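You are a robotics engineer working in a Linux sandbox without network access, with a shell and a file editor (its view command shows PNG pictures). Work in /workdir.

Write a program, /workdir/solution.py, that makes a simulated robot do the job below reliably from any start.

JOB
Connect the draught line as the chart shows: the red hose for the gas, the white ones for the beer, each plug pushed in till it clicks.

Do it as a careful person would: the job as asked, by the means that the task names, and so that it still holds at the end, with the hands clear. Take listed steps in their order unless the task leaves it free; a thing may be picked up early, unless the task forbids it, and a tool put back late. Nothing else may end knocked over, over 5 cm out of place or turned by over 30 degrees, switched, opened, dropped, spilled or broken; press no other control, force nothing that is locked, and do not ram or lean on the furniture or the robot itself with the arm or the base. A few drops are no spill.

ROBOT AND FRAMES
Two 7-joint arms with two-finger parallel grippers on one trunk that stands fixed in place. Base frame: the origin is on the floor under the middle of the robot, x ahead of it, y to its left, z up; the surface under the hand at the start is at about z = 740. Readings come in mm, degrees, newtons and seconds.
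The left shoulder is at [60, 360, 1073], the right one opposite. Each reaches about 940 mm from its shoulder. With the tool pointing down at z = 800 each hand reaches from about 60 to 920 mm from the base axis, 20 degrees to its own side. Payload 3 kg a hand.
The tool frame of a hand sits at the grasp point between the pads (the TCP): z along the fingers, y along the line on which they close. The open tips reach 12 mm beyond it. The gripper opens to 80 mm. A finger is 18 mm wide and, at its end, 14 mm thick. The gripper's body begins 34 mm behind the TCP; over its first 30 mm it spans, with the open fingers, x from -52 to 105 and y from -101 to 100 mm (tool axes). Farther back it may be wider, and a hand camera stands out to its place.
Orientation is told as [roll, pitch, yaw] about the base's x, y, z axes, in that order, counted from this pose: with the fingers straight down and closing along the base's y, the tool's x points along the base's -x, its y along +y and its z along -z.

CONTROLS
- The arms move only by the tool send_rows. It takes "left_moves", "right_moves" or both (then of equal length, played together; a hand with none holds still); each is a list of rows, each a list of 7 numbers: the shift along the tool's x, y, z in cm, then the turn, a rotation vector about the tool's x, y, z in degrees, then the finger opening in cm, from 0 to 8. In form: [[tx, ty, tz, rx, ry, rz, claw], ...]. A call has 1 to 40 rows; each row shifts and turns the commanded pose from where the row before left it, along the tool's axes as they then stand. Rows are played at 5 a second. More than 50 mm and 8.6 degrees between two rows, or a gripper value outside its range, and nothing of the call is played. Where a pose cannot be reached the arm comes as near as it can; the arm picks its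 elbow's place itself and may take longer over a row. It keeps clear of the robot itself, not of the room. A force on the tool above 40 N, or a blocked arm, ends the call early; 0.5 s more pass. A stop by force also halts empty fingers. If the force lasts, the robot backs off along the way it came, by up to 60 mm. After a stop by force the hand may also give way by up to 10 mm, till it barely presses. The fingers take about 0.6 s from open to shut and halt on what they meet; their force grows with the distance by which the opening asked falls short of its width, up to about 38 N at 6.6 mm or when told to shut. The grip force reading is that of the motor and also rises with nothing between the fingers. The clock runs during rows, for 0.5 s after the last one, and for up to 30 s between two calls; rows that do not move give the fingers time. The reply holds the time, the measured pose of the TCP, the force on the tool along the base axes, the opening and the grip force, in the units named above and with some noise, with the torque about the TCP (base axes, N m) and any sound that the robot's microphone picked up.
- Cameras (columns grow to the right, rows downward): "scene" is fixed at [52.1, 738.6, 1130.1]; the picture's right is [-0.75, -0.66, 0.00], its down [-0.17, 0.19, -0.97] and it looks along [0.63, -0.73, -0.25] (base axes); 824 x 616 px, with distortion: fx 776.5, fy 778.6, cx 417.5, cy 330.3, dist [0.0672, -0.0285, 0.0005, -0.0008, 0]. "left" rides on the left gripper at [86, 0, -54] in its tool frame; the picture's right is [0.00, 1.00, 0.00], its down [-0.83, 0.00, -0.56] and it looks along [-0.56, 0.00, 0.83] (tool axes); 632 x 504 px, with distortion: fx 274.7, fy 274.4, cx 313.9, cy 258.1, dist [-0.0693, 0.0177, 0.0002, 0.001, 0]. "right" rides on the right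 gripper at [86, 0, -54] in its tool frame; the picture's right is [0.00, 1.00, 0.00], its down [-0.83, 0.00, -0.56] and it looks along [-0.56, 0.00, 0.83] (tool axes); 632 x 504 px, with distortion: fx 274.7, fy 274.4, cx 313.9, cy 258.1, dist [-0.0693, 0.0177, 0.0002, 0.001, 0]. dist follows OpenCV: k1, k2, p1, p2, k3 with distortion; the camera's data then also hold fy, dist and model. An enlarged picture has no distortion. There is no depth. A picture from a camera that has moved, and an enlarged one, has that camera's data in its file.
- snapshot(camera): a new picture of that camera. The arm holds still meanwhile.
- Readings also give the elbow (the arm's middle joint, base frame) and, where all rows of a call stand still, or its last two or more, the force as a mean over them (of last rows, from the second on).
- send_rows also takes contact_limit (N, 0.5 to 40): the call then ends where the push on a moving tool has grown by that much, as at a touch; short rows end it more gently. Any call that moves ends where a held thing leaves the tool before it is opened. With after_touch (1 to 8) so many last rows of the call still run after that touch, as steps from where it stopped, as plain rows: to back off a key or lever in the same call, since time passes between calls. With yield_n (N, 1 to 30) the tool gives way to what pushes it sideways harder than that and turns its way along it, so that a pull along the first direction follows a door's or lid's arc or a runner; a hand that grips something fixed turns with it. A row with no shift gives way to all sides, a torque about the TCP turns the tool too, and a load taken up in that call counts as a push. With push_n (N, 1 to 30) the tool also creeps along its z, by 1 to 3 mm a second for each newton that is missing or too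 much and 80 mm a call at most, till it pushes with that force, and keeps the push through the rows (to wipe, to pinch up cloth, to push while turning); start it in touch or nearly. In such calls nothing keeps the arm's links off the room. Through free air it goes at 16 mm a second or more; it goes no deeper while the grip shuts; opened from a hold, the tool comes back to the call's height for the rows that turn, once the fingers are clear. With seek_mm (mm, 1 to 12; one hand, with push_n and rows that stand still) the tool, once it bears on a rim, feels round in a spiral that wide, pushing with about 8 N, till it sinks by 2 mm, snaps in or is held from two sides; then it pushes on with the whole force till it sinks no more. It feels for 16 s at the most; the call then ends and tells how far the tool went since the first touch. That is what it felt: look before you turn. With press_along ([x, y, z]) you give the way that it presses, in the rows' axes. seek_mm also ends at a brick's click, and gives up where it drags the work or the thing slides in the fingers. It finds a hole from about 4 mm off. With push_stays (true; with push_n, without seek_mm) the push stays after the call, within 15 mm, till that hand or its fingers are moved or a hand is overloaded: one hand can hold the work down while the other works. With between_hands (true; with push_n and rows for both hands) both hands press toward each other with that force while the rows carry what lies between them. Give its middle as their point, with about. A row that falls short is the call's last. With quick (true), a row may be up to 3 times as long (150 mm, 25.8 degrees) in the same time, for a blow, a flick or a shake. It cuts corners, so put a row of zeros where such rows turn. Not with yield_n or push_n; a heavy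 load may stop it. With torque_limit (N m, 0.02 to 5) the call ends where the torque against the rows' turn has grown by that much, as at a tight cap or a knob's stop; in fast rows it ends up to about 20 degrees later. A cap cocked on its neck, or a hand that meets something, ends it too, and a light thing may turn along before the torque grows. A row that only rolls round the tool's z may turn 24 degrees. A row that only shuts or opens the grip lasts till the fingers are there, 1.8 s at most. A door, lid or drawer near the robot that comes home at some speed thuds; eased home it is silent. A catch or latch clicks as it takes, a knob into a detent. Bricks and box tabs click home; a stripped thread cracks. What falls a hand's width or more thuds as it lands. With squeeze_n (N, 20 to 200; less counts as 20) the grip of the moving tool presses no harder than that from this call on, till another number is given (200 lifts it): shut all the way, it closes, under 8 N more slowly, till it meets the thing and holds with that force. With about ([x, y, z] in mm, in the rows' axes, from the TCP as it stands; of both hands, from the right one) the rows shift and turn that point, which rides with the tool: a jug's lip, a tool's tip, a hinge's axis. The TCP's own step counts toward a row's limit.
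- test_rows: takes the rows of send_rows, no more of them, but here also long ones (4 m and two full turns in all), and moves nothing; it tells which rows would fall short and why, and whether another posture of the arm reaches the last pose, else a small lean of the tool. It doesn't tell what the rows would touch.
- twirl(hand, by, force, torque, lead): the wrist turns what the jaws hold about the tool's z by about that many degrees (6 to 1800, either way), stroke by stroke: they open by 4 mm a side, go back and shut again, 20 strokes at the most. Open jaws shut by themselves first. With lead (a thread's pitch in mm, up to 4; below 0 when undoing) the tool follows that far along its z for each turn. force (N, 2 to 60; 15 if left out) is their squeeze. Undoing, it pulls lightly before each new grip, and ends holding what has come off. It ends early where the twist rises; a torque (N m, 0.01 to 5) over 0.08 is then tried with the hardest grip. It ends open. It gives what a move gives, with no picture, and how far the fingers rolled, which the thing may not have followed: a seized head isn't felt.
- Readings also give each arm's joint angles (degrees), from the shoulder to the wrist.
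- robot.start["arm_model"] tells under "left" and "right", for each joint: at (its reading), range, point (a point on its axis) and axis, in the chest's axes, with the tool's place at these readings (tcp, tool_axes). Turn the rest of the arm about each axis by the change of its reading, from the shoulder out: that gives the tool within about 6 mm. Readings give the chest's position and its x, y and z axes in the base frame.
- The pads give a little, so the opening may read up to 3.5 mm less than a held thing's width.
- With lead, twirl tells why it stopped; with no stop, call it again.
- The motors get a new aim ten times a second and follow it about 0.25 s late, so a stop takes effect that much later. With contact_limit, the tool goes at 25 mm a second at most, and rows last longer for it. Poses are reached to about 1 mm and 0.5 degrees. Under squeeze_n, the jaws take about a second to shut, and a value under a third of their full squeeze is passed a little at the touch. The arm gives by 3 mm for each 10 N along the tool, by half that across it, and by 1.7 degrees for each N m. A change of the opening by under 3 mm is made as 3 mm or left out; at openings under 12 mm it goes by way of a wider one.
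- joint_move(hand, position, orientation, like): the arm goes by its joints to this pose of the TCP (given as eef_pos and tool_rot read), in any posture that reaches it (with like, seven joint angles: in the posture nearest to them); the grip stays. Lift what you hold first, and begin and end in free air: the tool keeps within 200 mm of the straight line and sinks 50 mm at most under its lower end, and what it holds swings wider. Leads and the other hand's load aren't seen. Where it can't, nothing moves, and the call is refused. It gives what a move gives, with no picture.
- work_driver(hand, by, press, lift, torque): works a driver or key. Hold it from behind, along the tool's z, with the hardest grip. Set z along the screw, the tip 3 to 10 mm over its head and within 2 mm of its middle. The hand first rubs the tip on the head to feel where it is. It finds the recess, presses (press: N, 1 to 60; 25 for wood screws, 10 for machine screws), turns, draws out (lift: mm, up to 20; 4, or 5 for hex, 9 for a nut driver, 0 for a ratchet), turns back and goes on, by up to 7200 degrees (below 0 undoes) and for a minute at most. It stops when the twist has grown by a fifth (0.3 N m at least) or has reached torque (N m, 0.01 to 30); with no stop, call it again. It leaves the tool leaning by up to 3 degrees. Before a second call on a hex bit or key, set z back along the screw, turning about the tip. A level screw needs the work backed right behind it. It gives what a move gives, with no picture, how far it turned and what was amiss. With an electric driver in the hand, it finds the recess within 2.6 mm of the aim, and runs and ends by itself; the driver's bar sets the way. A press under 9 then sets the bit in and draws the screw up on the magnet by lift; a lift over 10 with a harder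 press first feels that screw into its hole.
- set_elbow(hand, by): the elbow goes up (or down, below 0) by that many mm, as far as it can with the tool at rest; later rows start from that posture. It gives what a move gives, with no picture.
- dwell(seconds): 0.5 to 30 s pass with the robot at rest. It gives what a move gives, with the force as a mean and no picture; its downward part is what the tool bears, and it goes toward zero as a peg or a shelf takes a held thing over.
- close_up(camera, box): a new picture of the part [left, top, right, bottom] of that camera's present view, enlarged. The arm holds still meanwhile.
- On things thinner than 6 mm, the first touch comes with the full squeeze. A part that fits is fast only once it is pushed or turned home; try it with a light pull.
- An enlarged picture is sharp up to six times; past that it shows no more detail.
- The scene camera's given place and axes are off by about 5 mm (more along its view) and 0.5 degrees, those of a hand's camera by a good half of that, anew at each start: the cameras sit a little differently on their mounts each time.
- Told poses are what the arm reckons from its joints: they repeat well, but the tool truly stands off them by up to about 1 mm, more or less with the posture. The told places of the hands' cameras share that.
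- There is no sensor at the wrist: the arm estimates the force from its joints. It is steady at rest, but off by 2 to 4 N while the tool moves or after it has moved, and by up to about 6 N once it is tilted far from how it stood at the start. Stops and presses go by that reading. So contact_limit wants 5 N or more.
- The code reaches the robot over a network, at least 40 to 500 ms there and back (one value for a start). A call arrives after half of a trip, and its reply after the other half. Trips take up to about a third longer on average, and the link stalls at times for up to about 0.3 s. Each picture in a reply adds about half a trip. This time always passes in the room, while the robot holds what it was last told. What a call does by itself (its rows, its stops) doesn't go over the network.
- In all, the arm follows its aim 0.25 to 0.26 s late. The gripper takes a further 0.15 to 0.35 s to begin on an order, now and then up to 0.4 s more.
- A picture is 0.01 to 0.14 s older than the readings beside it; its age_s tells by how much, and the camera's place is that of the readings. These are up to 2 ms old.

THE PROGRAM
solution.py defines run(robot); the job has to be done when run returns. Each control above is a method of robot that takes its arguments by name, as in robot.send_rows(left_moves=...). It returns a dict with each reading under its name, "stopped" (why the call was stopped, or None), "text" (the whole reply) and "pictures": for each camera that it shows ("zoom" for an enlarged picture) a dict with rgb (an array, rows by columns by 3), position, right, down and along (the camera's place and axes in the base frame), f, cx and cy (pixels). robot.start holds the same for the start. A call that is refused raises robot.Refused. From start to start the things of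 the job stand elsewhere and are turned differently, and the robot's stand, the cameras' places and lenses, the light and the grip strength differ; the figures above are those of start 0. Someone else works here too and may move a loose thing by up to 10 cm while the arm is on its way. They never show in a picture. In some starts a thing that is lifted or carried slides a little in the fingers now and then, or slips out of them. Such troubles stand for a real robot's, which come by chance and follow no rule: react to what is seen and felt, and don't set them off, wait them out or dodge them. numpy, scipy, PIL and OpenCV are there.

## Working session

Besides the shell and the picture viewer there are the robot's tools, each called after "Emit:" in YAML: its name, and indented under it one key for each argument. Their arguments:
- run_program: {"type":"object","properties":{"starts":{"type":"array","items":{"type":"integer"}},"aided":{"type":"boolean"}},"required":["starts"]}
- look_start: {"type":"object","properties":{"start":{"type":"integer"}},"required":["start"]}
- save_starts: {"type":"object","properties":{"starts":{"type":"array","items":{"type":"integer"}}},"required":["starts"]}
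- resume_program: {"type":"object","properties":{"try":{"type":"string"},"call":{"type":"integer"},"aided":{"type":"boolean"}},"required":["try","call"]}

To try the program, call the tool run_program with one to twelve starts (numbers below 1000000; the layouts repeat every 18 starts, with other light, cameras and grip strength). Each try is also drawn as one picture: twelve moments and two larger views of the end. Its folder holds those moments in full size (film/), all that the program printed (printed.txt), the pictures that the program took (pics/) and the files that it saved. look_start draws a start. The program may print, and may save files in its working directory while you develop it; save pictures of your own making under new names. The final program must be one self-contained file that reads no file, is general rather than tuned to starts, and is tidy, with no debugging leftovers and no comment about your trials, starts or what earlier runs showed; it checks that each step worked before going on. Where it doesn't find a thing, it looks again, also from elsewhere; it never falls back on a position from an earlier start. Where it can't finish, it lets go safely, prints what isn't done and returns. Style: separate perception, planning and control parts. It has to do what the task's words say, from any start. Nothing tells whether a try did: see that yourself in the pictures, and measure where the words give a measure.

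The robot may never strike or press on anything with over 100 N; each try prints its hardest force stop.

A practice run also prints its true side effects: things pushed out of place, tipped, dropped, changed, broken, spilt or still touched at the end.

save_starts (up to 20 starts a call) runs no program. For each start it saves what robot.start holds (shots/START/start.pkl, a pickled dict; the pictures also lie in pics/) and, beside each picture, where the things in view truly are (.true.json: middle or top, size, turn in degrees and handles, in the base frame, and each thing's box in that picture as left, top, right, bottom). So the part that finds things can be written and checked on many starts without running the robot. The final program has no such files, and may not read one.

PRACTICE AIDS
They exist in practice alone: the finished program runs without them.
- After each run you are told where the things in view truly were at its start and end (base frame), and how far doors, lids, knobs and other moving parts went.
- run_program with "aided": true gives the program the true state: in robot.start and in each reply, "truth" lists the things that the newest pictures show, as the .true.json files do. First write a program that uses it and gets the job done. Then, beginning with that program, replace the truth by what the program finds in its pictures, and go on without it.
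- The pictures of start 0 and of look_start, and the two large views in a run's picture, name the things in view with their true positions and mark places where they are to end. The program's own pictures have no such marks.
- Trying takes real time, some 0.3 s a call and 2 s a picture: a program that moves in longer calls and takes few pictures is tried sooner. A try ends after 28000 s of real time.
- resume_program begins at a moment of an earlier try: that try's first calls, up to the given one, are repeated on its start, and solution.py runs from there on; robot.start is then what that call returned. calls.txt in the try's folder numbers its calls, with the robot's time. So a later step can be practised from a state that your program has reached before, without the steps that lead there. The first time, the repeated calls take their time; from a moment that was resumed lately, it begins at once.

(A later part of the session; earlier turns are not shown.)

```bash
cd /workdir && export OMP_NUM_THREADS=1; for s in 0 6 7 11; do echo == $s; grep -E "^(MOVE|SCENE|PRINT)|heard|topped" runs/011_start$s/log.txt | cut -c1-230 | head -70; done
```

```text
== 0
SCENE () [('r', [], 433, 107, True), ('w', [], 437, 105, True), ('w', [], 432, 24, True), ('w', [], 437, 109, True)]
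MOVE insert white right COOLER OUT link 21 [579.6 -92.2  84. ] cost 8.43 0.00 [605.8 -26.8   0. ]
   87.4 r [664.4 -27.3 799.1] [0.2, -29.7, 0.1] F [-8.8, 0.5, 1.6] w 15.6 J [41, 61, -9, 63, 162, -33, -128] right hand out of reach, approached as far as the arm can: row 4 (row 4: joint 5, 6 at its end (1 is at the shoulder); sh
SCENE ('COOLER OUT',) [('r', [], 437, 107, True), ('w', ['COOLER OUT'], 440, 56, True), ('w', [], 437, 29, True), ('w', [], 432, 56, True)]
MOVE insert white right TAP IN link 21 [ 577.9 -217.3  -54.5] cost 0.29 0.01 [ 613.1 -269.4    0. ]
   129.8 r [ 669.  -269.4  800.4] [-0.6, -23.8, 0.1] F [-2.4, -1.4, 0.5] w 15.9 J [6, 34, -3, 121, -49, 0, 52] the right tool went since the first touch: [7.0, 0.1, 0.3] stopped in row 5 (right hand): it sank and bears again, or i
   132.8 r [ 672.8 -269.6  799.8] [-0.7, -23.8, 0.2] F [1.4, 1.7, -1.6] w 15.9 J [5, 34, -3, 121, -48, 0, 52] heard: snap stops so far: 1, the hardest at 40 N stopped in row 10 (right hand): the force on the tool passed its limit 
SCENE ('COOLER OUT', 'TAP IN') [('r', [], 437, 108, True), ('w', ['COOLER OUT', 'TAP IN'], 432, 73, True), ('w', [], 437, 29, True), ('w', [], 432, 27, True)]
MOVE pull red left None link 0 [ 576.    68.6 -118. ] cost 9.10 0.00 [541.7  56.5 -33.8]
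SCENE ('COOLER OUT', 'TAP IN') [('r', [], 438, 26, True), ('w', ['COOLER OUT', 'TAP IN'], 432, 63, True), ('w', [], 432, 30, True), ('w', [], 437, 21, True)]
MOVE insert white right FILTER OUT link 0 [531.8 -34.7  84.5] cost 6.66 0.01 [ 612.8 -173.5    0. ]
   209.2 r [ 672.8 -173.7  800.1] [-0.2, -23.6, 0.2] F [-0.1, 0.2, -1.8] w 15.9 J [49, 42, -26, 116, 50, 6, -16] the right tool went since the first touch: [11.7, -0.2, 0.5] heard: snap stops so far: 1, the hardest at 40 N stopped
SCENE ('COOLER OUT', 'TAP IN', 'FILTER OUT') [('r', [], 438, 29, True), ('w', ['COOLER OUT', 'TAP IN'], 429, 13, True), ('w', ['FILTER OUT'], 423, 13, True), ('w', [], 437, 23, True)]
MOVE insert white right COOLER IN link 21 [521.   -0.6  69.5] cost 0.16 0.00 [606.1  37.2   0. ]
   251.0 r [665.5  37.5 800. ] [-0.1, -29.3, 0.0] F [-2.6, -1.3, -1.2] w 15.6 J [78, 64, -47, 96, 54, 19, 9] the right tool went since the first touch: [11.0, 0.1, 0.4] heard: snap stops so far: 1, the hardest at 40 N stopped in r
SCENE ('COOLER OUT', 'TAP IN', 'FILTER OUT', 'COOLER IN') [('r', [], 438, 29, True), ('w', ['COOLER OUT', 'TAP IN'], 433, 22, True), ('w', ['FILTER OUT', 'COOLER IN'], 434, 22, True), ('w', [], 437, 25, True)]
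MOVE insert red left CO2 OUT link 21 [586.7  79.5 -54.5] cost 7.05 0.00 [613.1 295.9   0. ]
   298.9 l [668.  296.1 799.1] [30.3, -21.1, -11.6] F [-1.7, 0.2, -2.2] w 15.9 J [67, 59, -51, 121, 39, 9, -8] the left tool went since the first touch: [6.6, 0.0, 0.0] stops so far: 1, the hardest at 40 N stopped in row 5 (left h
   301.5 l [668.5 296.3 798.8] [30.3, -20.7, -11.4] F [-3.3, -0.4, -1.1] w 15.9 J [68, 59, -52, 121, 39, 10, -7] stops so far: 1, the hardest at 40 N stopped in row 10 (left hand): the force on the tool changed by as much as was a
   309.8 l [672.4 296.2 798.4] [30.4, -21.3, -12.2] F [-3.4, 0.5, -2.3] w 15.9 J [66, 58, -51, 120, 38, 9, -7] the left tool went since the first touch: [11.0, 0.0, 0.0] heard: snap stops so far: 1, the hardest at 40 N stopped in 
SCENE ('COOLER OUT', 'TAP IN', 'FILTER OUT', 'COOLER IN', 'CO2 OUT') [('r', ['CO2 OUT'], 440, 99, True), ('w', ['COOLER OUT', 'TAP IN'], 429, 29, True), ('w', ['FILTER OUT', 'COOLER IN'], 434, 29, True), ('w', [], 437, 26, True)]
MOVE insert red left KEG GAS link 21 [536.8  65.4 -75. ] cost 0.80 0.44 [612.8 198.6   0. ]
   363.1 l [668.7 198.7 795.7] [0.3, -22.1, 0.5] F [-2.5, 1.1, 0.1] w 15.9 J [47, 41, -26, 117, 51, 7, -19] the left tool went since the first touch: [8.6, -0.7, -4.6] stops so far: 1, the hardest at 40 N stopped in row 5 (left ha
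   365.7 l [673.  198.8 795.6] [0.4, -21.7, 0.4] F [-22.3, 2.5, 4.7] w 15.9 J [47, 42, -26, 116, 50, 8, -18] heard: snap stops so far: 1, the hardest at 40 N
SCENE ('COOLER OUT', 'TAP IN', 'FILTER OUT', 'COOLER IN', 'CO2 OUT', 'KEG GAS') [('r', ['CO2 OUT', 'KEG GAS'], 436, 120, True), ('w', ['COOLER OUT', 'TAP IN'], 429, 29, True), ('w', ['FILTER OUT', 'COOLER IN'], 430, 29, True), ('w
MOVE insert white left KEG BEER link 21 [510.1 101.7 -90. ] cost 7.08 0.00 [612.8 150.8   0. ]
   407.0 l [671.8 150.7 799.4] [0.3, -24.0, 0.0] F [-2.3, 0.2, 0.2] w 15.9 J [55, 45, -31, 114, 54, 8, -16] the left tool went since the first touch: [11.3, -0.1, 0.2] heard: snap stops so far: 1, the hardest at 40 N stopped in ro
SCENE ('COOLER OUT', 'TAP IN', 'FILTER OUT', 'COOLER IN', 'CO2 OUT', 'KEG GAS', 'KEG BEER') [('r', ['CO2 OUT', 'KEG GAS'], 440, 114, True), ('w', ['COOLER OUT', 'TAP IN'], 432, 29, True), ('w', ['FILTER OUT', 'COOLER IN'], 434, 29
MOVE insert white left FILTER IN link 21 [467.9  10.  -90. ] cost 0.23 0.00 [ 612.8 -125.6    0. ]
   450.0 l [ 672.4 -126.3  799.6] [1.1, -24.0, -0.1] F [-1.1, 0.2, -1.3] w 15.9 J [72, 67, -43, 77, 36, 33, 28] the left tool went since the first touch: [11.2, -0.3, 0.3] heard: snap stops so far: 1, the hardest at 40 N stopped i
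SCENE ('COOLER OUT', 'TAP IN', 'FILTER OUT', 'COOLER IN', 'CO2 OUT', 'KEG GAS', 'KEG BEER', 'FILTER IN') [('r', ['CO2 OUT', 'KEG GAS'], 436, 126, True), ('w', ['COOLER OUT', 'TAP IN'], 432, 16, True), ('w', ['FILTER OUT', 'COOLER 
PRINT All four lines are connected.
== 6
SCENE () [('r', [], 437, 97, True), ('w', [], 429, 74, True), ('w', [], 429, 109, True), ('w', [], 443, 108, True)]
MOVE pull red left None link 21 [527.6  76.4 -56.5] cost 8.18 0.00 [479.2 124.4 -56.6]
SCENE () [('r', [], 435, 91, True), ('w', [], 429, 81, True), ('w', [], 433, 113, True), ('w', [], 443, 112, True)]
MOVE insert red left CO2 OUT link 0 [543.4 117.8 -62. ] cost 7.83 0.16 [563.8 347.    0. ]
   102.0 l [621.4 347.2 798.6] [31.2, -21.0, -11.8] F [-4.1, 3.5, -1.8] w 15.7 J [26, 45, -6, 108, 109, -32, -100] the left tool went since the first touch: [13.0, -0.5, 0.6] heard: snap stopped in row 5 (left hand): it sank and b
SCENE ('CO2 OUT',) [('r', ['CO2 OUT'], 438, 99, True), ('w', [], 429, 113, True), ('w', [], 429, 78, True), ('w', [], 446, 51, True)]
MOVE insert red left KEG GAS link 21 [486.1 159.3 -62. ] cost 0.44 0.00 [563.8 249.4   0. ]
   144.7 l [622.1 249.6 798.9] [0.9, -23.3, 0.0] F [-4.4, 3.1, 2.7] w 16.0 J [-4, 41, 30, 111, 103, -27, -95] the left tool went since the first touch: [11.5, 0.0, 0.0] heard: snap stopped in row 5 (left hand): it sank and bears a
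SCENE ('CO2 OUT', 'KEG GAS') [('r', ['CO2 OUT', 'KEG GAS'], 436, 53, True), ('w', [], 430, 77, True), ('w', [], 433, 111, True), ('w', [], 446, 36, True)]
MOVE insert white right FILTER OUT link 21 [441.  -42.6 103. ] cost 10.25 0.00 [ 563.8 -123.6    0. ]
   226.2 r [ 514.1 -116.7  763.7] [0.4, -25.2, 0.5] F [1.4, -1.0, 3.1] w 15.4 J [62, 40, -20, 120, 124, -6, -76] stopped in row 4 (right hand): the force on the tool changed by as much as was asked; the commanded pose now lies on 
PRINT Trying anew: the plug does not click
SCENE ('CO2 OUT', 'KEG GAS') [('r', ['CO2 OUT', 'KEG GAS'], 436, 53, True), ('w', [], 442, 36, True), ('w', [], 433, 105, True), ('w', [], 432, 34, True)]
MOVE insert white left FILTER IN link 0 [483.7 211.7 -79. ] cost 11.12 0.00 [562.8 -75.8   0. ]
   274.5 l [623.7 -75.6 799. ] [0.2, -22.7, -0.3] F [-2.4, 0.8, -1.0] w 15.7 J [81, 60, -46, 97, 48, 26, 15] the left tool went since the first touch: [12.2, 0.0, 0.7] heard: snap stopped in row 5 (left hand): it sank and bears ag
SCENE ('CO2 OUT', 'KEG GAS', 'FILTER IN') [('w', [], 429, 6, True), ('w', [], 431, 20, True)]
MOVE insert white right FILTER OUT link 21 [ 522.6 -112.8   24.5] cost 10.07 0.00 [ 563.8 -123.6    0. ]
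   316.8 r [ 621.5 -123.6  800.1] [-0.5, -23.8, 0.1] F [-0.2, -5.0, -2.1] w 15.7 J [48, 36, -22, 126, 12, 0, 20] the right tool went since the first touch: [11.2, 0.0, 0.6] heard: snap stopped in row 5 (right hand): it sank and be
SCENE ('CO2 OUT', 'KEG GAS', 'FILTER IN', 'FILTER OUT') [('w', ['FILTER OUT'], 429, 25, True), ('w', [], 433, 10, True)]
MOVE insert white right COOLER IN link 21 [408.6  17.7  90. ] cost 0.20 0.00 [555.8  87.2   0. ]
   362.7 r [614.7  87.7 799.6] [-0.8, -29.1, -0.3] F [-0.6, -2.8, -0.7] w 15.7 J [86, 63, -48, 98, 48, 20, 20] the right tool went since the first touch: [11.0, 0.6, 0.4] heard: snap stopped in row 5 (right hand): it sank and bear
SCENE ('CO2 OUT', 'KEG GAS', 'FILTER IN', 'FILTER OUT', 'COOLER IN') [('w', ['FILTER OUT', 'COOLER IN'], 431, 9, True), ('w', [], 433, 9, True)]
SCENE ('CO2 OUT', 'KEG GAS', 'FILTER IN', 'FILTER OUT', 'COOLER IN') [('r', ['CO2 OUT', 'KEG GAS'], 224, 1, True), ('w', ['FILTER OUT', 'COOLER IN'], 434, 13, True), ('w', [], 435, 7, True)]
SCENE ('CO2 OUT', 'KEG GAS', 'FILTER IN', 'FILTER OUT', 'COOLER IN') [('r', ['KEG GAS'], 452, 3, True), ('w', ['FILTER OUT', 'COOLER IN'], 431, 5, True), ('w', [], 427, 5, True), ('w', [], 64, 4, True)]
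SCENE ('CO2 OUT', 'KEG GAS', 'FILTER IN', 'FILTER OUT', 'COOLER IN') [('r', ['CO2 OUT', 'KEG GAS'], 295, 34, True), ('w', ['FILTER IN'], 430, 6, True), ('w', ['FILTER OUT', 'COOLER IN'], 434, 46, True), ('w', [], 433, 7, True)]
SCENE ('CO2 OUT', 'KEG GAS', 'FILTER IN', 'FILTER OUT', 'COOLER IN') [('w', ['FILTER OUT', 'COOLER IN'], 430, 21, True), ('w', [], 434, 0, True)]
PRINT Not done: CO2 OUT to KEG GAS
PRINT Not done: KEG BEER to FILTER IN
PRINT Not done: COOLER OUT to TAP IN
== 7
SCENE () [('r', [], 435, 101, True), ('w', [], 433, 4, True), ('w', [], 434, 27, True), ('w', [], 440, 4, True)]
MOVE pull white right None link 14 [ 611.9 -134.7   72.9] cost 8.87 0.20 [ 545.4 -153.6   41.2]
SCENE () [('r', [], 435, 103, True), ('w', [], 440, 7, True), ('w', [], 434, 32, True), ('w', [], 437, 7, True)]
MOVE insert white right TAP IN link 0 [648.2 -30.9  52.5] cost 7.67 0.05 [ 662.9 -169.     0. ]
   100.4 r [ 722.4 -169.8  799.8] [-1.1, -23.8, 0.1] F [0.2, 0.5, 0.0] w 15.6 J [40, 45, -21, 108, 26, 8, 1] the right tool went since the first touch: [12.0, 0.0, 0.0] heard: snap stopped in row 5 (right hand): it sank and bears 
SCENE ('TAP IN',) [('r', [], 435, 103, True), ('w', ['TAP IN'], 429, 5, True), ('w', [], 433, 5, True), ('w', [], 434, 32, True)]
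MOVE pull white left None link 21 [ 633.    -5.3 -129.5] cost 0.81 0.00 [ 630.9   16.6 -131.1]
SCENE ('TAP IN',) [('r', [], 435, 100, True), ('w', ['TAP IN'], 426, 12, True), ('w', [], 434, 32, True), ('w', [], 437, 12, True)]
MOVE insert white right COOLER OUT link 21 [624.3   7.9  50.5] cost 1.00 0.00 [654.6  74.5   0. ]
   183.9 r [708.3  73.1 800.5] [-0.6, -28.9, 0.3] F [0.5, 1.0, 1.3] w 15.6 J [65, 63, -36, 83, 27, 21, 28] the right tool went since the first touch: [4.6, 0.2, -0.2] stopped in row 5 (right hand): it sank and bears again, or is h
   187.2 r [714.7  73.4 799. ] [-0.8, -28.7, 0.4] F [-0.4, -2.2, 3.0] w 15.6 J [64, 64, -36, 81, 26, 22, 28] heard: snap stops so far: 1, the hardest at 40 N stopped in row 13 (right hand): the force on the tool passed its limit a
SCENE ('TAP IN', 'COOLER OUT') [('r', [], 435, 105, True), ('w', ['TAP IN', 'COOLER OUT'], 432, 66, True), ('w', [], 433, 66, True), ('w', [], 434, 32, True)]
MOVE pull white left None link 0 [562.1  31.7 -86. ] cost 10.70 0.17 [554.9  79.6 -86.4]
SCENE ('TAP IN', 'COOLER OUT') [('r', [], 435, 104, True), ('w', ['TAP IN', 'COOLER OUT'], 432, 37, True), ('w', [], 432, 37, True), ('w', [], 434, 32, True)]
MOVE pull red left None link 11 [665.4 346.8  18.7] cost 11.89 3.20 [495.8 362.3  -2. ]
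   255.6 l [496.3 362.9 758.5] [-0.1, -0.1, -1.9] F [-1.1, 0.9, 3.5] w 4.7 J [-4, 23, 2, 146, -5, 9, 1] stops so far: 1, the hardest at 40 N stopped in row 3 (left hand): the force on the tool changed by as much as was asked; the 
SCENE ('TAP IN', 'COOLER OUT') [('w', ['TAP IN', 'COOLER OUT'], 428, 60, True), ('w', [], 432, 60, True), ('w', [], 139, 21, False), ('w', [], 3, 3, False)]
MOVE insert white right FILTER OUT link 21 [556.1  73.2  97.5] cost 7.06 0.00 [661.6 -72.    0. ]
   297.0 r [722.  -73.9 799.6] [-0.9, -23.7, 0.0] F [1.4, -0.8, 0.9] w 15.6 J [56, 53, -32, 98, 37, 17, 5] the right tool went since the first touch: [12.3, 0.3, 0.5] heard: snap stops so far: 1, the hardest at 40 N stopped in row
SCENE ('TAP IN', 'COOLER OUT', 'FILTER OUT') [('w', ['TAP IN', 'COOLER OUT'], 429, 12, True), ('w', ['FILTER OUT'], 430, 12, True), ('w', [], 139, 20, False)]
MOVE insert white right COOLER IN link 21 [543.1  89.1  78.5] cost 0.38 0.19 [655.9 137.1   0. ]
   339.1 r [715.  137.6 799.4] [-0.2, -29.0, -0.3] F [-2.3, 2.5, 4.3] w 15.9 J [67, 74, -44, 65, 33, 32, 32] the right tool went since the first touch: [11.4, 0.5, -0.2] heard: snap stops so far: 1, the hardest at 40 N stopped in 
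SCENE ('TAP IN', 'COOLER OUT', 'FILTER OUT', 'COOLER IN') [('w', ['TAP IN', 'COOLER OUT'], 429, 20, True), ('w', ['FILTER OUT', 'COOLER IN'], 430, 20, True), ('w', [], 139, 20, False)]
MOVE pull white left None link 0 [488.2 268.5 -67.5] cost 17.37 0.00 [ 525.   117.6 -132.3]
   362.4 l [488.1 268.2 879.7] [0.1, 0.0, -67.4] F [-0.7, 0.9, -0.4] w 24.7 J [12, 2, 0, 149, 0, 28, -55] heard: thud, thud stops so far: 1, the hardest at 40 N
   363.9 l [487.9 268.4 990.1] [0.2, -0.1, -67.3] F [-0.5, 1.0, -1.3] w 24.7 J [12, -12, 0, 145, 0, 46, -55] heard: thud, thud stops so far: 1, the hardest at 40 N
PRINT Trying anew: the plug is not where it was
SCENE ('TAP IN', 'COOLER OUT', 'FILTER OUT', 'COOLER IN') [('w', ['TAP IN', 'COOLER OUT'], 429, 28, True), ('w', ['FILTER OUT', 'COOLER IN'], 430, 28, True)]
SCENE ('TAP IN', 'COOLER OUT', 'FILTER OUT', 'COOLER IN') [('w', ['TAP IN', 'COOLER OUT'], 429, 28, True), ('w', ['FILTER OUT', 'COOLER IN'], 434, 28, True)]
SCENE ('TAP IN', 'COOLER OUT', 'FILTER OUT', 'COOLER IN') [('w', ['TAP IN', 'COOLER OUT'], 429, 31, True), ('w', ['FILTER OUT', 'COOLER IN'], 434, 31, True), ('w', [], 3, 9, False), ('w', [], 3, 0, False)]
SCENE ('TAP IN', 'COOLER OUT', 'FILTER OUT', 'COOLER IN') [('w', ['TAP IN', 'COOLER OUT'], 429, 28, True), ('w', ['FILTER OUT', 'COOLER IN'], 434, 28, True)]
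SCENE ('TAP IN', 'COOLER OUT', 'FILTER OUT', 'COOLER IN') [('w', ['TAP IN', 'COOLER OUT'], 429, 29, True), ('w', ['FILTER OUT', 'COOLER IN'], 430, 29, True)]
PRINT Not done: CO2 OUT to KEG GAS
PRINT Not done: KEG BEER to FILTER IN
== 11
SCENE () [('r', [], 444, 103, True), ('w', [], 434, 54, True), ('w', [], 436, 103, True), ('w', [], 439, 102, True)]
MOVE insert white right COOLER OUT link 0 [ 661.3 -115.    90. ] cost 8.16 0.00 [706.  -76.4   0. ]
   96.1 r [765.7 -76.8 799.7] [-0.5, -29.3, -0.2] F [-3.0, -2.1, -0.1] w 15.5 J [58, 63, -40, 88, 52, 18, -2] the right tool went since the first touch: [12.5, 0.0, 0.4] heard: snap stopped in row 5 (right hand): it sank and bears
SCENE ('COOLER OUT',) [('r', [], 444, 108, True), ('w', ['COOLER OUT'], 437, 76, True), ('w', [], 439, 111, True), ('w', [], 434, 26, True)]
MOVE insert white right TAP IN link 21 [ 721.5 -243.   -28. ] cost 0.63 0.00 [ 712.3 -319.2    0. ]
   144.9 r [ 771.9 -319.9  798.3] [-0.1, -23.1, -0.4] F [-1.3, -0.4, -1.0] w 15.5 J [-4, 45, 5, 102, -24, 9, 22] the right tool went since the first touch: [15.7, -0.7, -1.9] heard: snap stops so far: 1, the hardest at 40 N stoppe
SCENE ('COOLER OUT', 'TAP IN') [('r', [], 443, 108, True), ('w', ['COOLER OUT', 'TAP IN'], 431, 15, True), ('w', [], 439, 111, True), ('w', [], 195, 22, False)]
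MOVE insert white right COOLER IN link 0 [ 636.8 -193.3   67.5] cost 7.76 0.00 [705.3 -12.3   0. ]
   175.1 r [ 635.2 -189.5  771.3] [0.2, -30.0, 68.5] F [0.8, 0.2, 1.3] w 25.6 J [-16, 41, 32, 121, 37, 8, -98] stops so far: 1, the hardest at 40 N stopped in row 5 (right hand): the force on the tool changed by as much as was ask
PRINT Trying anew: the fingers met something
SCENE ('COOLER OUT', 'TAP IN') [('r', [], 444, 110, True), ('w', ['COOLER OUT', 'TAP IN'], 436, 40, True), ('w', [], 430, 24, True), ('w', [], 439, 111, True)]
MOVE pull red left None link 21 [652.9   2.3 -82.5] cost 9.28 0.00 [593.3  57.1 -55.3]
SCENE ('COOLER OUT', 'TAP IN') [('r', [], 444, 102, True), ('w', ['COOLER OUT', 'TAP IN'], 435, 49, True), ('w', [], 439, 101, True), ('w', [], 434, 26, True)]
MOVE insert red left CO2 OUT link 21 [678.4  42.  -73. ] cost 8.67 0.00 [713.  246.6   0. ]
   260.4 l [773.7 246.4 798.8] [30.5, -20.7, -11.6] F [-5.5, 0.1, 3.2] w 16.6 J [59, 69, -53, 95, 30, 24, 2] the left tool went since the first touch: [11.5, -0.6, 0.1] heard: snap stops so far: 1, the hardest at 40 N stopped in r
SCENE ('COOLER OUT', 'TAP IN', 'CO2 OUT') [('r', ['CO2 OUT'], 442, 25, True), ('w', ['COOLER OUT', 'TAP IN'], 435, 50, True), ('w', [], 430, 27, True), ('w', [], 435, 104, True)]
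MOVE insert red left KEG GAS link 21 [590.1  50.8 -82.5] cost 0.67 0.00 [713.  149.2   0. ]
   315.4 l [774.  149.2 799.1] [-0.5, -21.4, 0.6] F [-5.8, 0.8, 2.8] w 15.8 J [44, 55, -29, 91, 39, 21, -4] the left tool went since the first touch: [17.2, 0.7, -0.9] heard: snap stops so far: 1, the hardest at 40 N stopped in ro
SCENE ('COOLER OUT', 'TAP IN', 'CO2 OUT', 'KEG GAS') [('r', ['CO2 OUT', 'KEG GAS'], 455, 110, True), ('w', ['COOLER OUT', 'TAP IN'], 435, 49, True), ('w', [], 430, 24, True), ('w', [], 435, 102, True)]
MOVE pull white right None link 8 [ 567.3 -355.1   64.1] cost 7.77 0.40 [ 573.9 -142.9   95.8]
SCENE ('COOLER OUT', 'TAP IN', 'CO2 OUT', 'KEG GAS') [('r', ['CO2 OUT', 'KEG GAS'], 455, 62, True), ('w', ['COOLER OUT', 'TAP IN'], 436, 41, True), ('w', [], 439, 105, True), ('w', [], 437, 41, True)]
MOVE pull white right None link 4 [581.5 -56.5  81.8] cost 9.56 0.20 [633.1 -40.2  78.3]
SCENE ('COOLER OUT', 'TAP IN', 'CO2 OUT', 'KEG GAS') [('r', ['CO2 OUT', 'KEG GAS'], 451, 61, True), ('w', ['COOLER OUT', 'TAP IN'], 432, 57, True), ('w', [], 437, 57, True), ('w', [], 439, 106, True)]
MOVE insert white right COOLER IN link 21 [651.3  45.3  75. ] cost 9.04 0.00 [705.3 -12.3   0. ]
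   434.4 r [765.3 -13.  799.3] [-0.3, -29.1, -0.4] F [-1.5, -2.1, -0.6] w 15.5 J [56, 63, -35, 82, 33, 19, 15] the right tool went since the first touch: [11.2, 0.2, 0.6] heard: snap stops so far: 1, the hardest at 40 N stopped in
SCENE ('COOLER OUT', 'TAP IN', 'CO2 OUT', 'KEG GAS', 'COOLER IN') [('r', ['CO2 OUT', 'KEG GAS'], 451, 25, True), ('w', ['COOLER OUT', 'TAP IN'], 431, 66, True), ('w', ['COOLER IN'], 436, 110, True), ('w', [], 439, 104, True)]
MOVE pull white right None link 14 [642.4 -60.6  35.2] cost 3.14 0.20 [571.2 -36.3  72.8]
   475.6 r [578.6 -40.8 974.9] [-1.4, -0.1, 71.4] F [-1.0, -0.3, 1.6] w 19.8 J [20, 16, 11, 112, -5, 50, -35] heard: pop, thud stops so far: 2, the hardest at 46 N stopped in row 6 (right hand): the force on the tool passed its li
SCENE ('COOLER OUT', 'TAP IN', 'CO2 OUT', 'KEG GAS') [('r', ['CO2 OUT', 'KEG GAS'], 455, 109, True), ('w', ['COOLER OUT', 'TAP IN'], 431, 67, True), ('w', [], 254, 1, True), ('w', [], 435, 107, True)]
MOVE pull white left None link 18 [630.2 234.4  54.8] cost 10.73 0.20 [603.2 194.2  51.6]
PRINT Trying anew: the fingers met something
SCENE ('COOLER OUT', 'TAP IN', 'CO2 OUT', 'KEG GAS') [('r', ['CO2 OUT', 'KEG GAS'], 451, 63, True), ('w', ['COOLER OUT', 'TAP IN'], 432, 66, True), ('w', [], 108, 0, False), ('w', [], 93, 0, False), ('w', [], 435, 103, True)]
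MOVE insert white left COOLER IN link 0 [595.7 -70.2   0. ] cost 14.77 0.46 [706.  -12.4   0. ]
   549.6 l [765.8 -13.  798.4] [0.2, -29.3, 0.1] F [-3.2, 1.3, 0.4] w 16.6 J [38, 58, -13, 79, -14, 18, 47] the left tool went since the first touch: [12.8, 0.4, -0.9] stops so far: 3, the hardest at 46 N stopped in row 5 (left ha
   561.5 l [768.  -12.8 797.4] [-0.3, -31.6, 0.1] F [-0.5, -0.1, 0.9] w 16.6 J [40, 58, -15, 80, -15, 15, 48] the left tool went since the first touch: [15.6, -0.1, -3.1] heard: snap stops so far: 3, the hardest at 46 N stopped in
SCENE ('COOLER OUT', 'TAP IN', 'CO2 OUT', 'KEG GAS', 'COOLER IN') [('r', ['CO2 OUT', 'KEG GAS'], 455, 62, True), ('w', ['COOLER OUT', 'TAP IN'], 431, 68, True), ('w', ['COOLER IN'], 261, 48, False), ('w', [], 435, 96, True)]
MOVE pull white right None link 9 [567.8 -24.4  -0.8] cost 6.34 0.20 [630.7 -50.4  71.8]
SCENE ('COOLER OUT', 'TAP IN', 'CO2 OUT', 'KEG GAS', 'COOLER IN') [('r', ['CO2 OUT', 'KEG GAS'], 455, 121, True), ('w', ['COOLER OUT', 'TAP IN'], 431, 67, True), ('w', ['COOLER IN'], 265, 53, False), ('w', [], 435, 106, True)]
MOVE pull white left None link 12 [ 506.5  -24.9 -155.7] cost 6.11 0.41 [550.9 -74.8 -91.8]
SCENE ('COOLER OUT', 'TAP IN', 'CO2 OUT', 'KEG GAS', 'COOLER IN') [('r', ['CO2 OUT', 'KEG GAS'], 451, 62, True), ('w', ['COOLER OUT', 'TAP IN'], 431, 66, True), ('w', ['COOLER IN'], 269, 51, False), ('w', [], 435, 102, True)]
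MOVE pull white left None link 10 [ 550.6  -18.1 -170.5] cost 9.63 0.20 [ 593.8  -77.6 -132.5]
SCENE ('COOLER OUT', 'TAP IN', 'CO2 OUT', 'KEG GAS', 'COOLER IN') [('r', ['CO2 OUT', 'KEG GAS'], 455, 63, True), ('w', ['COOLER OUT', 'TAP IN'], 431, 66, True), ('w', ['COOLER IN'], 269, 50, False), ('w', [], 435, 101, True)]
MOVE pull white left None link 19 [ 619.1  216.1 -125.3] cost 10.25 0.20 [555.2 123.3 -62.2]
   703.7 l [573.6 183.7 780.7] [0.3, -0.2, -90.9] F [3.5, 0.4, 1.0] w 4.7 J [25, 29, -5, 127, 7, 23, -77] stops so far: 3, the hardest at 46 N stopped in row 12 (left hand): the force on the tool changed by as much as was asked; t
   710.9 l [592.6 189.1 887. ] [2.2, -0.7, -90.7] F [9.3, 2.0, -5.4] w 13.0 J [25, 16, -7, 127, 3, 33, -75] stops so far: 4, the hardest at 46 N stopped in row 5 (left hand): the force on the tool passed its limit at 46 N (the rea
PRINT Trying anew: the hose has caught on something
   712.2 l [598.5 192.2 920.5] [3.1, -0.9, -90.4] F [-2.3, 1.6, 2.5] w 15.5 J [24, 13, -6, 126, 2, 37, -75] heard: pop stops so far: 5, the hardest at 46 N stopped in row 3 (left hand): the force on the tool passed its limit at 46
SCENE ('COOLER OUT', 'TAP IN', 'KEG GAS', 'COOLER IN') [('r', ['KEG GAS'], 442, 104, True), ('w', ['COOLER OUT', 'TAP IN'], 431, 66, True), ('w', ['COOLER IN'], 269, 49, False), ('w', [], 434, 100, True)]
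MOVE pull white left None link 12 [510.8 -40.4  34.8] cost 9.36 0.35 [637.7  -8.9  50.7]
SCENE ('COOLER OUT', 'TAP IN', 'KEG GAS', 'COOLER IN') [('r', ['KEG GAS'], 442, 109, True), ('w', ['COOLER OUT', 'TAP IN'], 431, 66, True), ('w', ['COOLER IN'], 269, 51, False), ('w', [], 439, 29, True)]
MOVE pull white left None link 12 [510.2   2.3  30.2] cost 11.95 0.97 [573.4 -60.6  63.3]
SCENE ('COOLER OUT', 'TAP IN', 'KEG GAS', 'COOLER IN') [('r', ['KEG GAS'], 442, 111, True), ('w', ['COOLER OUT', 'TAP IN'], 431, 67, True), ('w', ['COOLER IN'], 285, 53, False), ('w', [], 439, 105, True)]
MOVE pull white right None link 13 [501.7 -22.9  58.1] cost 10.16 0.58 [ 548.  -113.6   84.6]
SCENE ('COOLER OUT', 'TAP IN', 'KEG GAS', 'COOLER IN') [('r', ['KEG GAS'], 442, 109, True), ('w', ['COOLER OUT', 'TAP IN'], 431, 70, True), ('w', ['COOLER IN'], 301, 56, False), ('w', [], 439, 48, True)]
MOVE pull white right None link 14 [500.5 -90.3  60.1] cost 11.05 0.62 [ 537.5 -136.9   97.4]
PRINT Trying anew: the hose is not where it was
SCENE ('COOLER OUT', 'TAP IN', 'KEG GAS', 'COOLER IN') [('r', ['KEG GAS'], 442, 108, True), ('w', ['COOLER OUT', 'TAP IN'], 432, 69, True), ('w', ['COOLER IN'], 301, 56, False), ('w', [], 439, 108, True)]
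MOVE pull white left None link 14 [ 500.7  -90.5 -118.6] cost 12.15 0.61 [586.6 -65.9 -56.7]
   862.4 l [592.5 -65.7 762.6] [0.2, -0.9, -57.1] F [-1.4, -1.0, 3.5] w 5.0 J [49, 49, -12, 93, 15, 37, -27] stops so far: 5, the hardest at 46 N stopped in row 3 (left hand): the force on the tool changed by as much as was asked;
PRINT Trying anew: the hose has caught on something
SCENE ('COOLER OUT', 'TAP IN', 'KEG GAS', 'COOLER IN') [('r', ['KEG GAS'], 442, 109, True), ('w', ['COOLER OUT', 'TAP IN'], 431, 66, True), ('w', ['COOLER IN'], 300, 52, False), ('w', [], 439, 105, True)]
MOVE pull white left None link 18 [577.5 194.4 -99.9] cost 9.93 0.20 [573.  156.8 -34.9]
   893.3 l [573.  156.9 758.5] [0.1, 0.0, -35.1] F [-0.9, -0.7, 2.0] w 4.7 J [33, 34, -10, 124, 15, 22, -24] stops so far: 5, the hardest at 46 N stopped in row 3 (left hand): the force on the tool changed by as much as was asked;
SCENE ('COOLER OUT', 'TAP IN', 'KEG GAS', 'COOLER IN') [('r', ['KEG GAS'], 438, 66, True), ('w', ['COOLER OUT', 'TAP IN'], 431, 66, True), ('w', ['COOLER IN'], 304, 51, False), ('w', [], 437, 26, True)]
MOVE pull white left None link 1 [641.3 145.9 -56.6] cost 11.89 0.20 [658.5 170.8 -60.1]
SCENE ('COOLER OUT', 'TAP IN', 'KEG GAS', 'COOLER IN') [('r', ['KEG GAS'], 438, 27, True), ('w', ['COOLER OUT', 'TAP IN'], 431, 66, True), ('w', ['COOLER IN'], 300, 51, False), ('w', [], 437, 33, True)]
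MOVE insert white right FILTER IN link 21 [628.2  95.5 -56.5] cost 11.70 0.38 [ 713.  -175.4    0. ]
   965.0 r [663.7 -42.8 816.9] [0.5, -25.0, -19.3] F [2.7, 4.8, -1.9] w 15.5 J [39, 39, -12, 106, -32, 20, 79] stops so far: 5, the hardest at 46 N stopped in row 21 (right hand): the force on the tool changed by as much as was as
PRINT Trying anew: the hose has caught on something
PRINT Not done: CO2 OUT to KEG GAS
```

```bash
cd /workdir && export OMP_NUM_THREADS=1; python3 dev/show.py runs/011_start6
```

```text
(no output)
```

View /workdir/view/m.png

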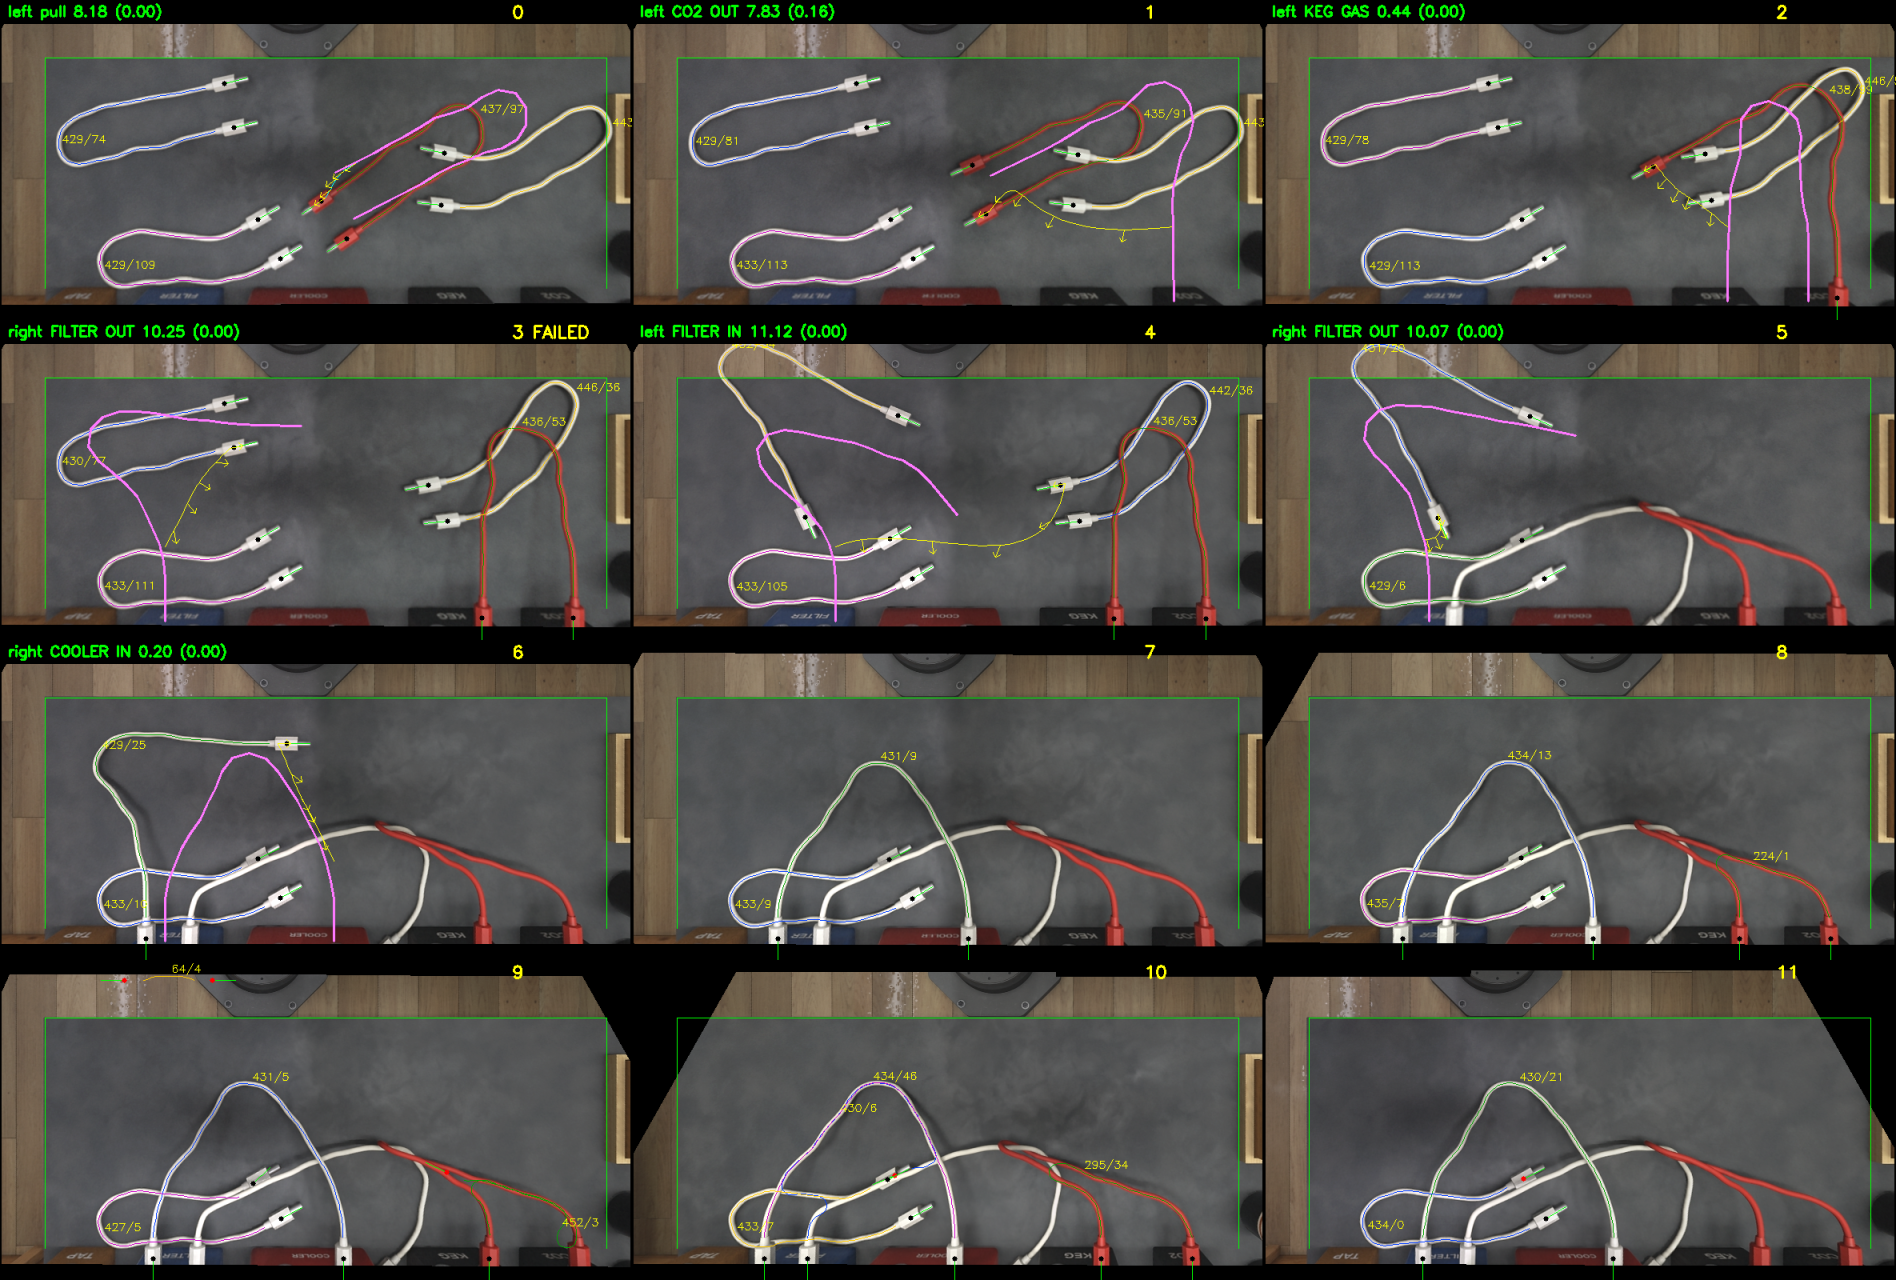

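```bash
cd /workdir && export OMP_NUM_THREADS=1; python3 dev/show.py runs/011_start7 0 9; cp view/m.png view/m7.png; python3 dev/show.py runs/011_start11 0 12
```

```text
(no output)
```

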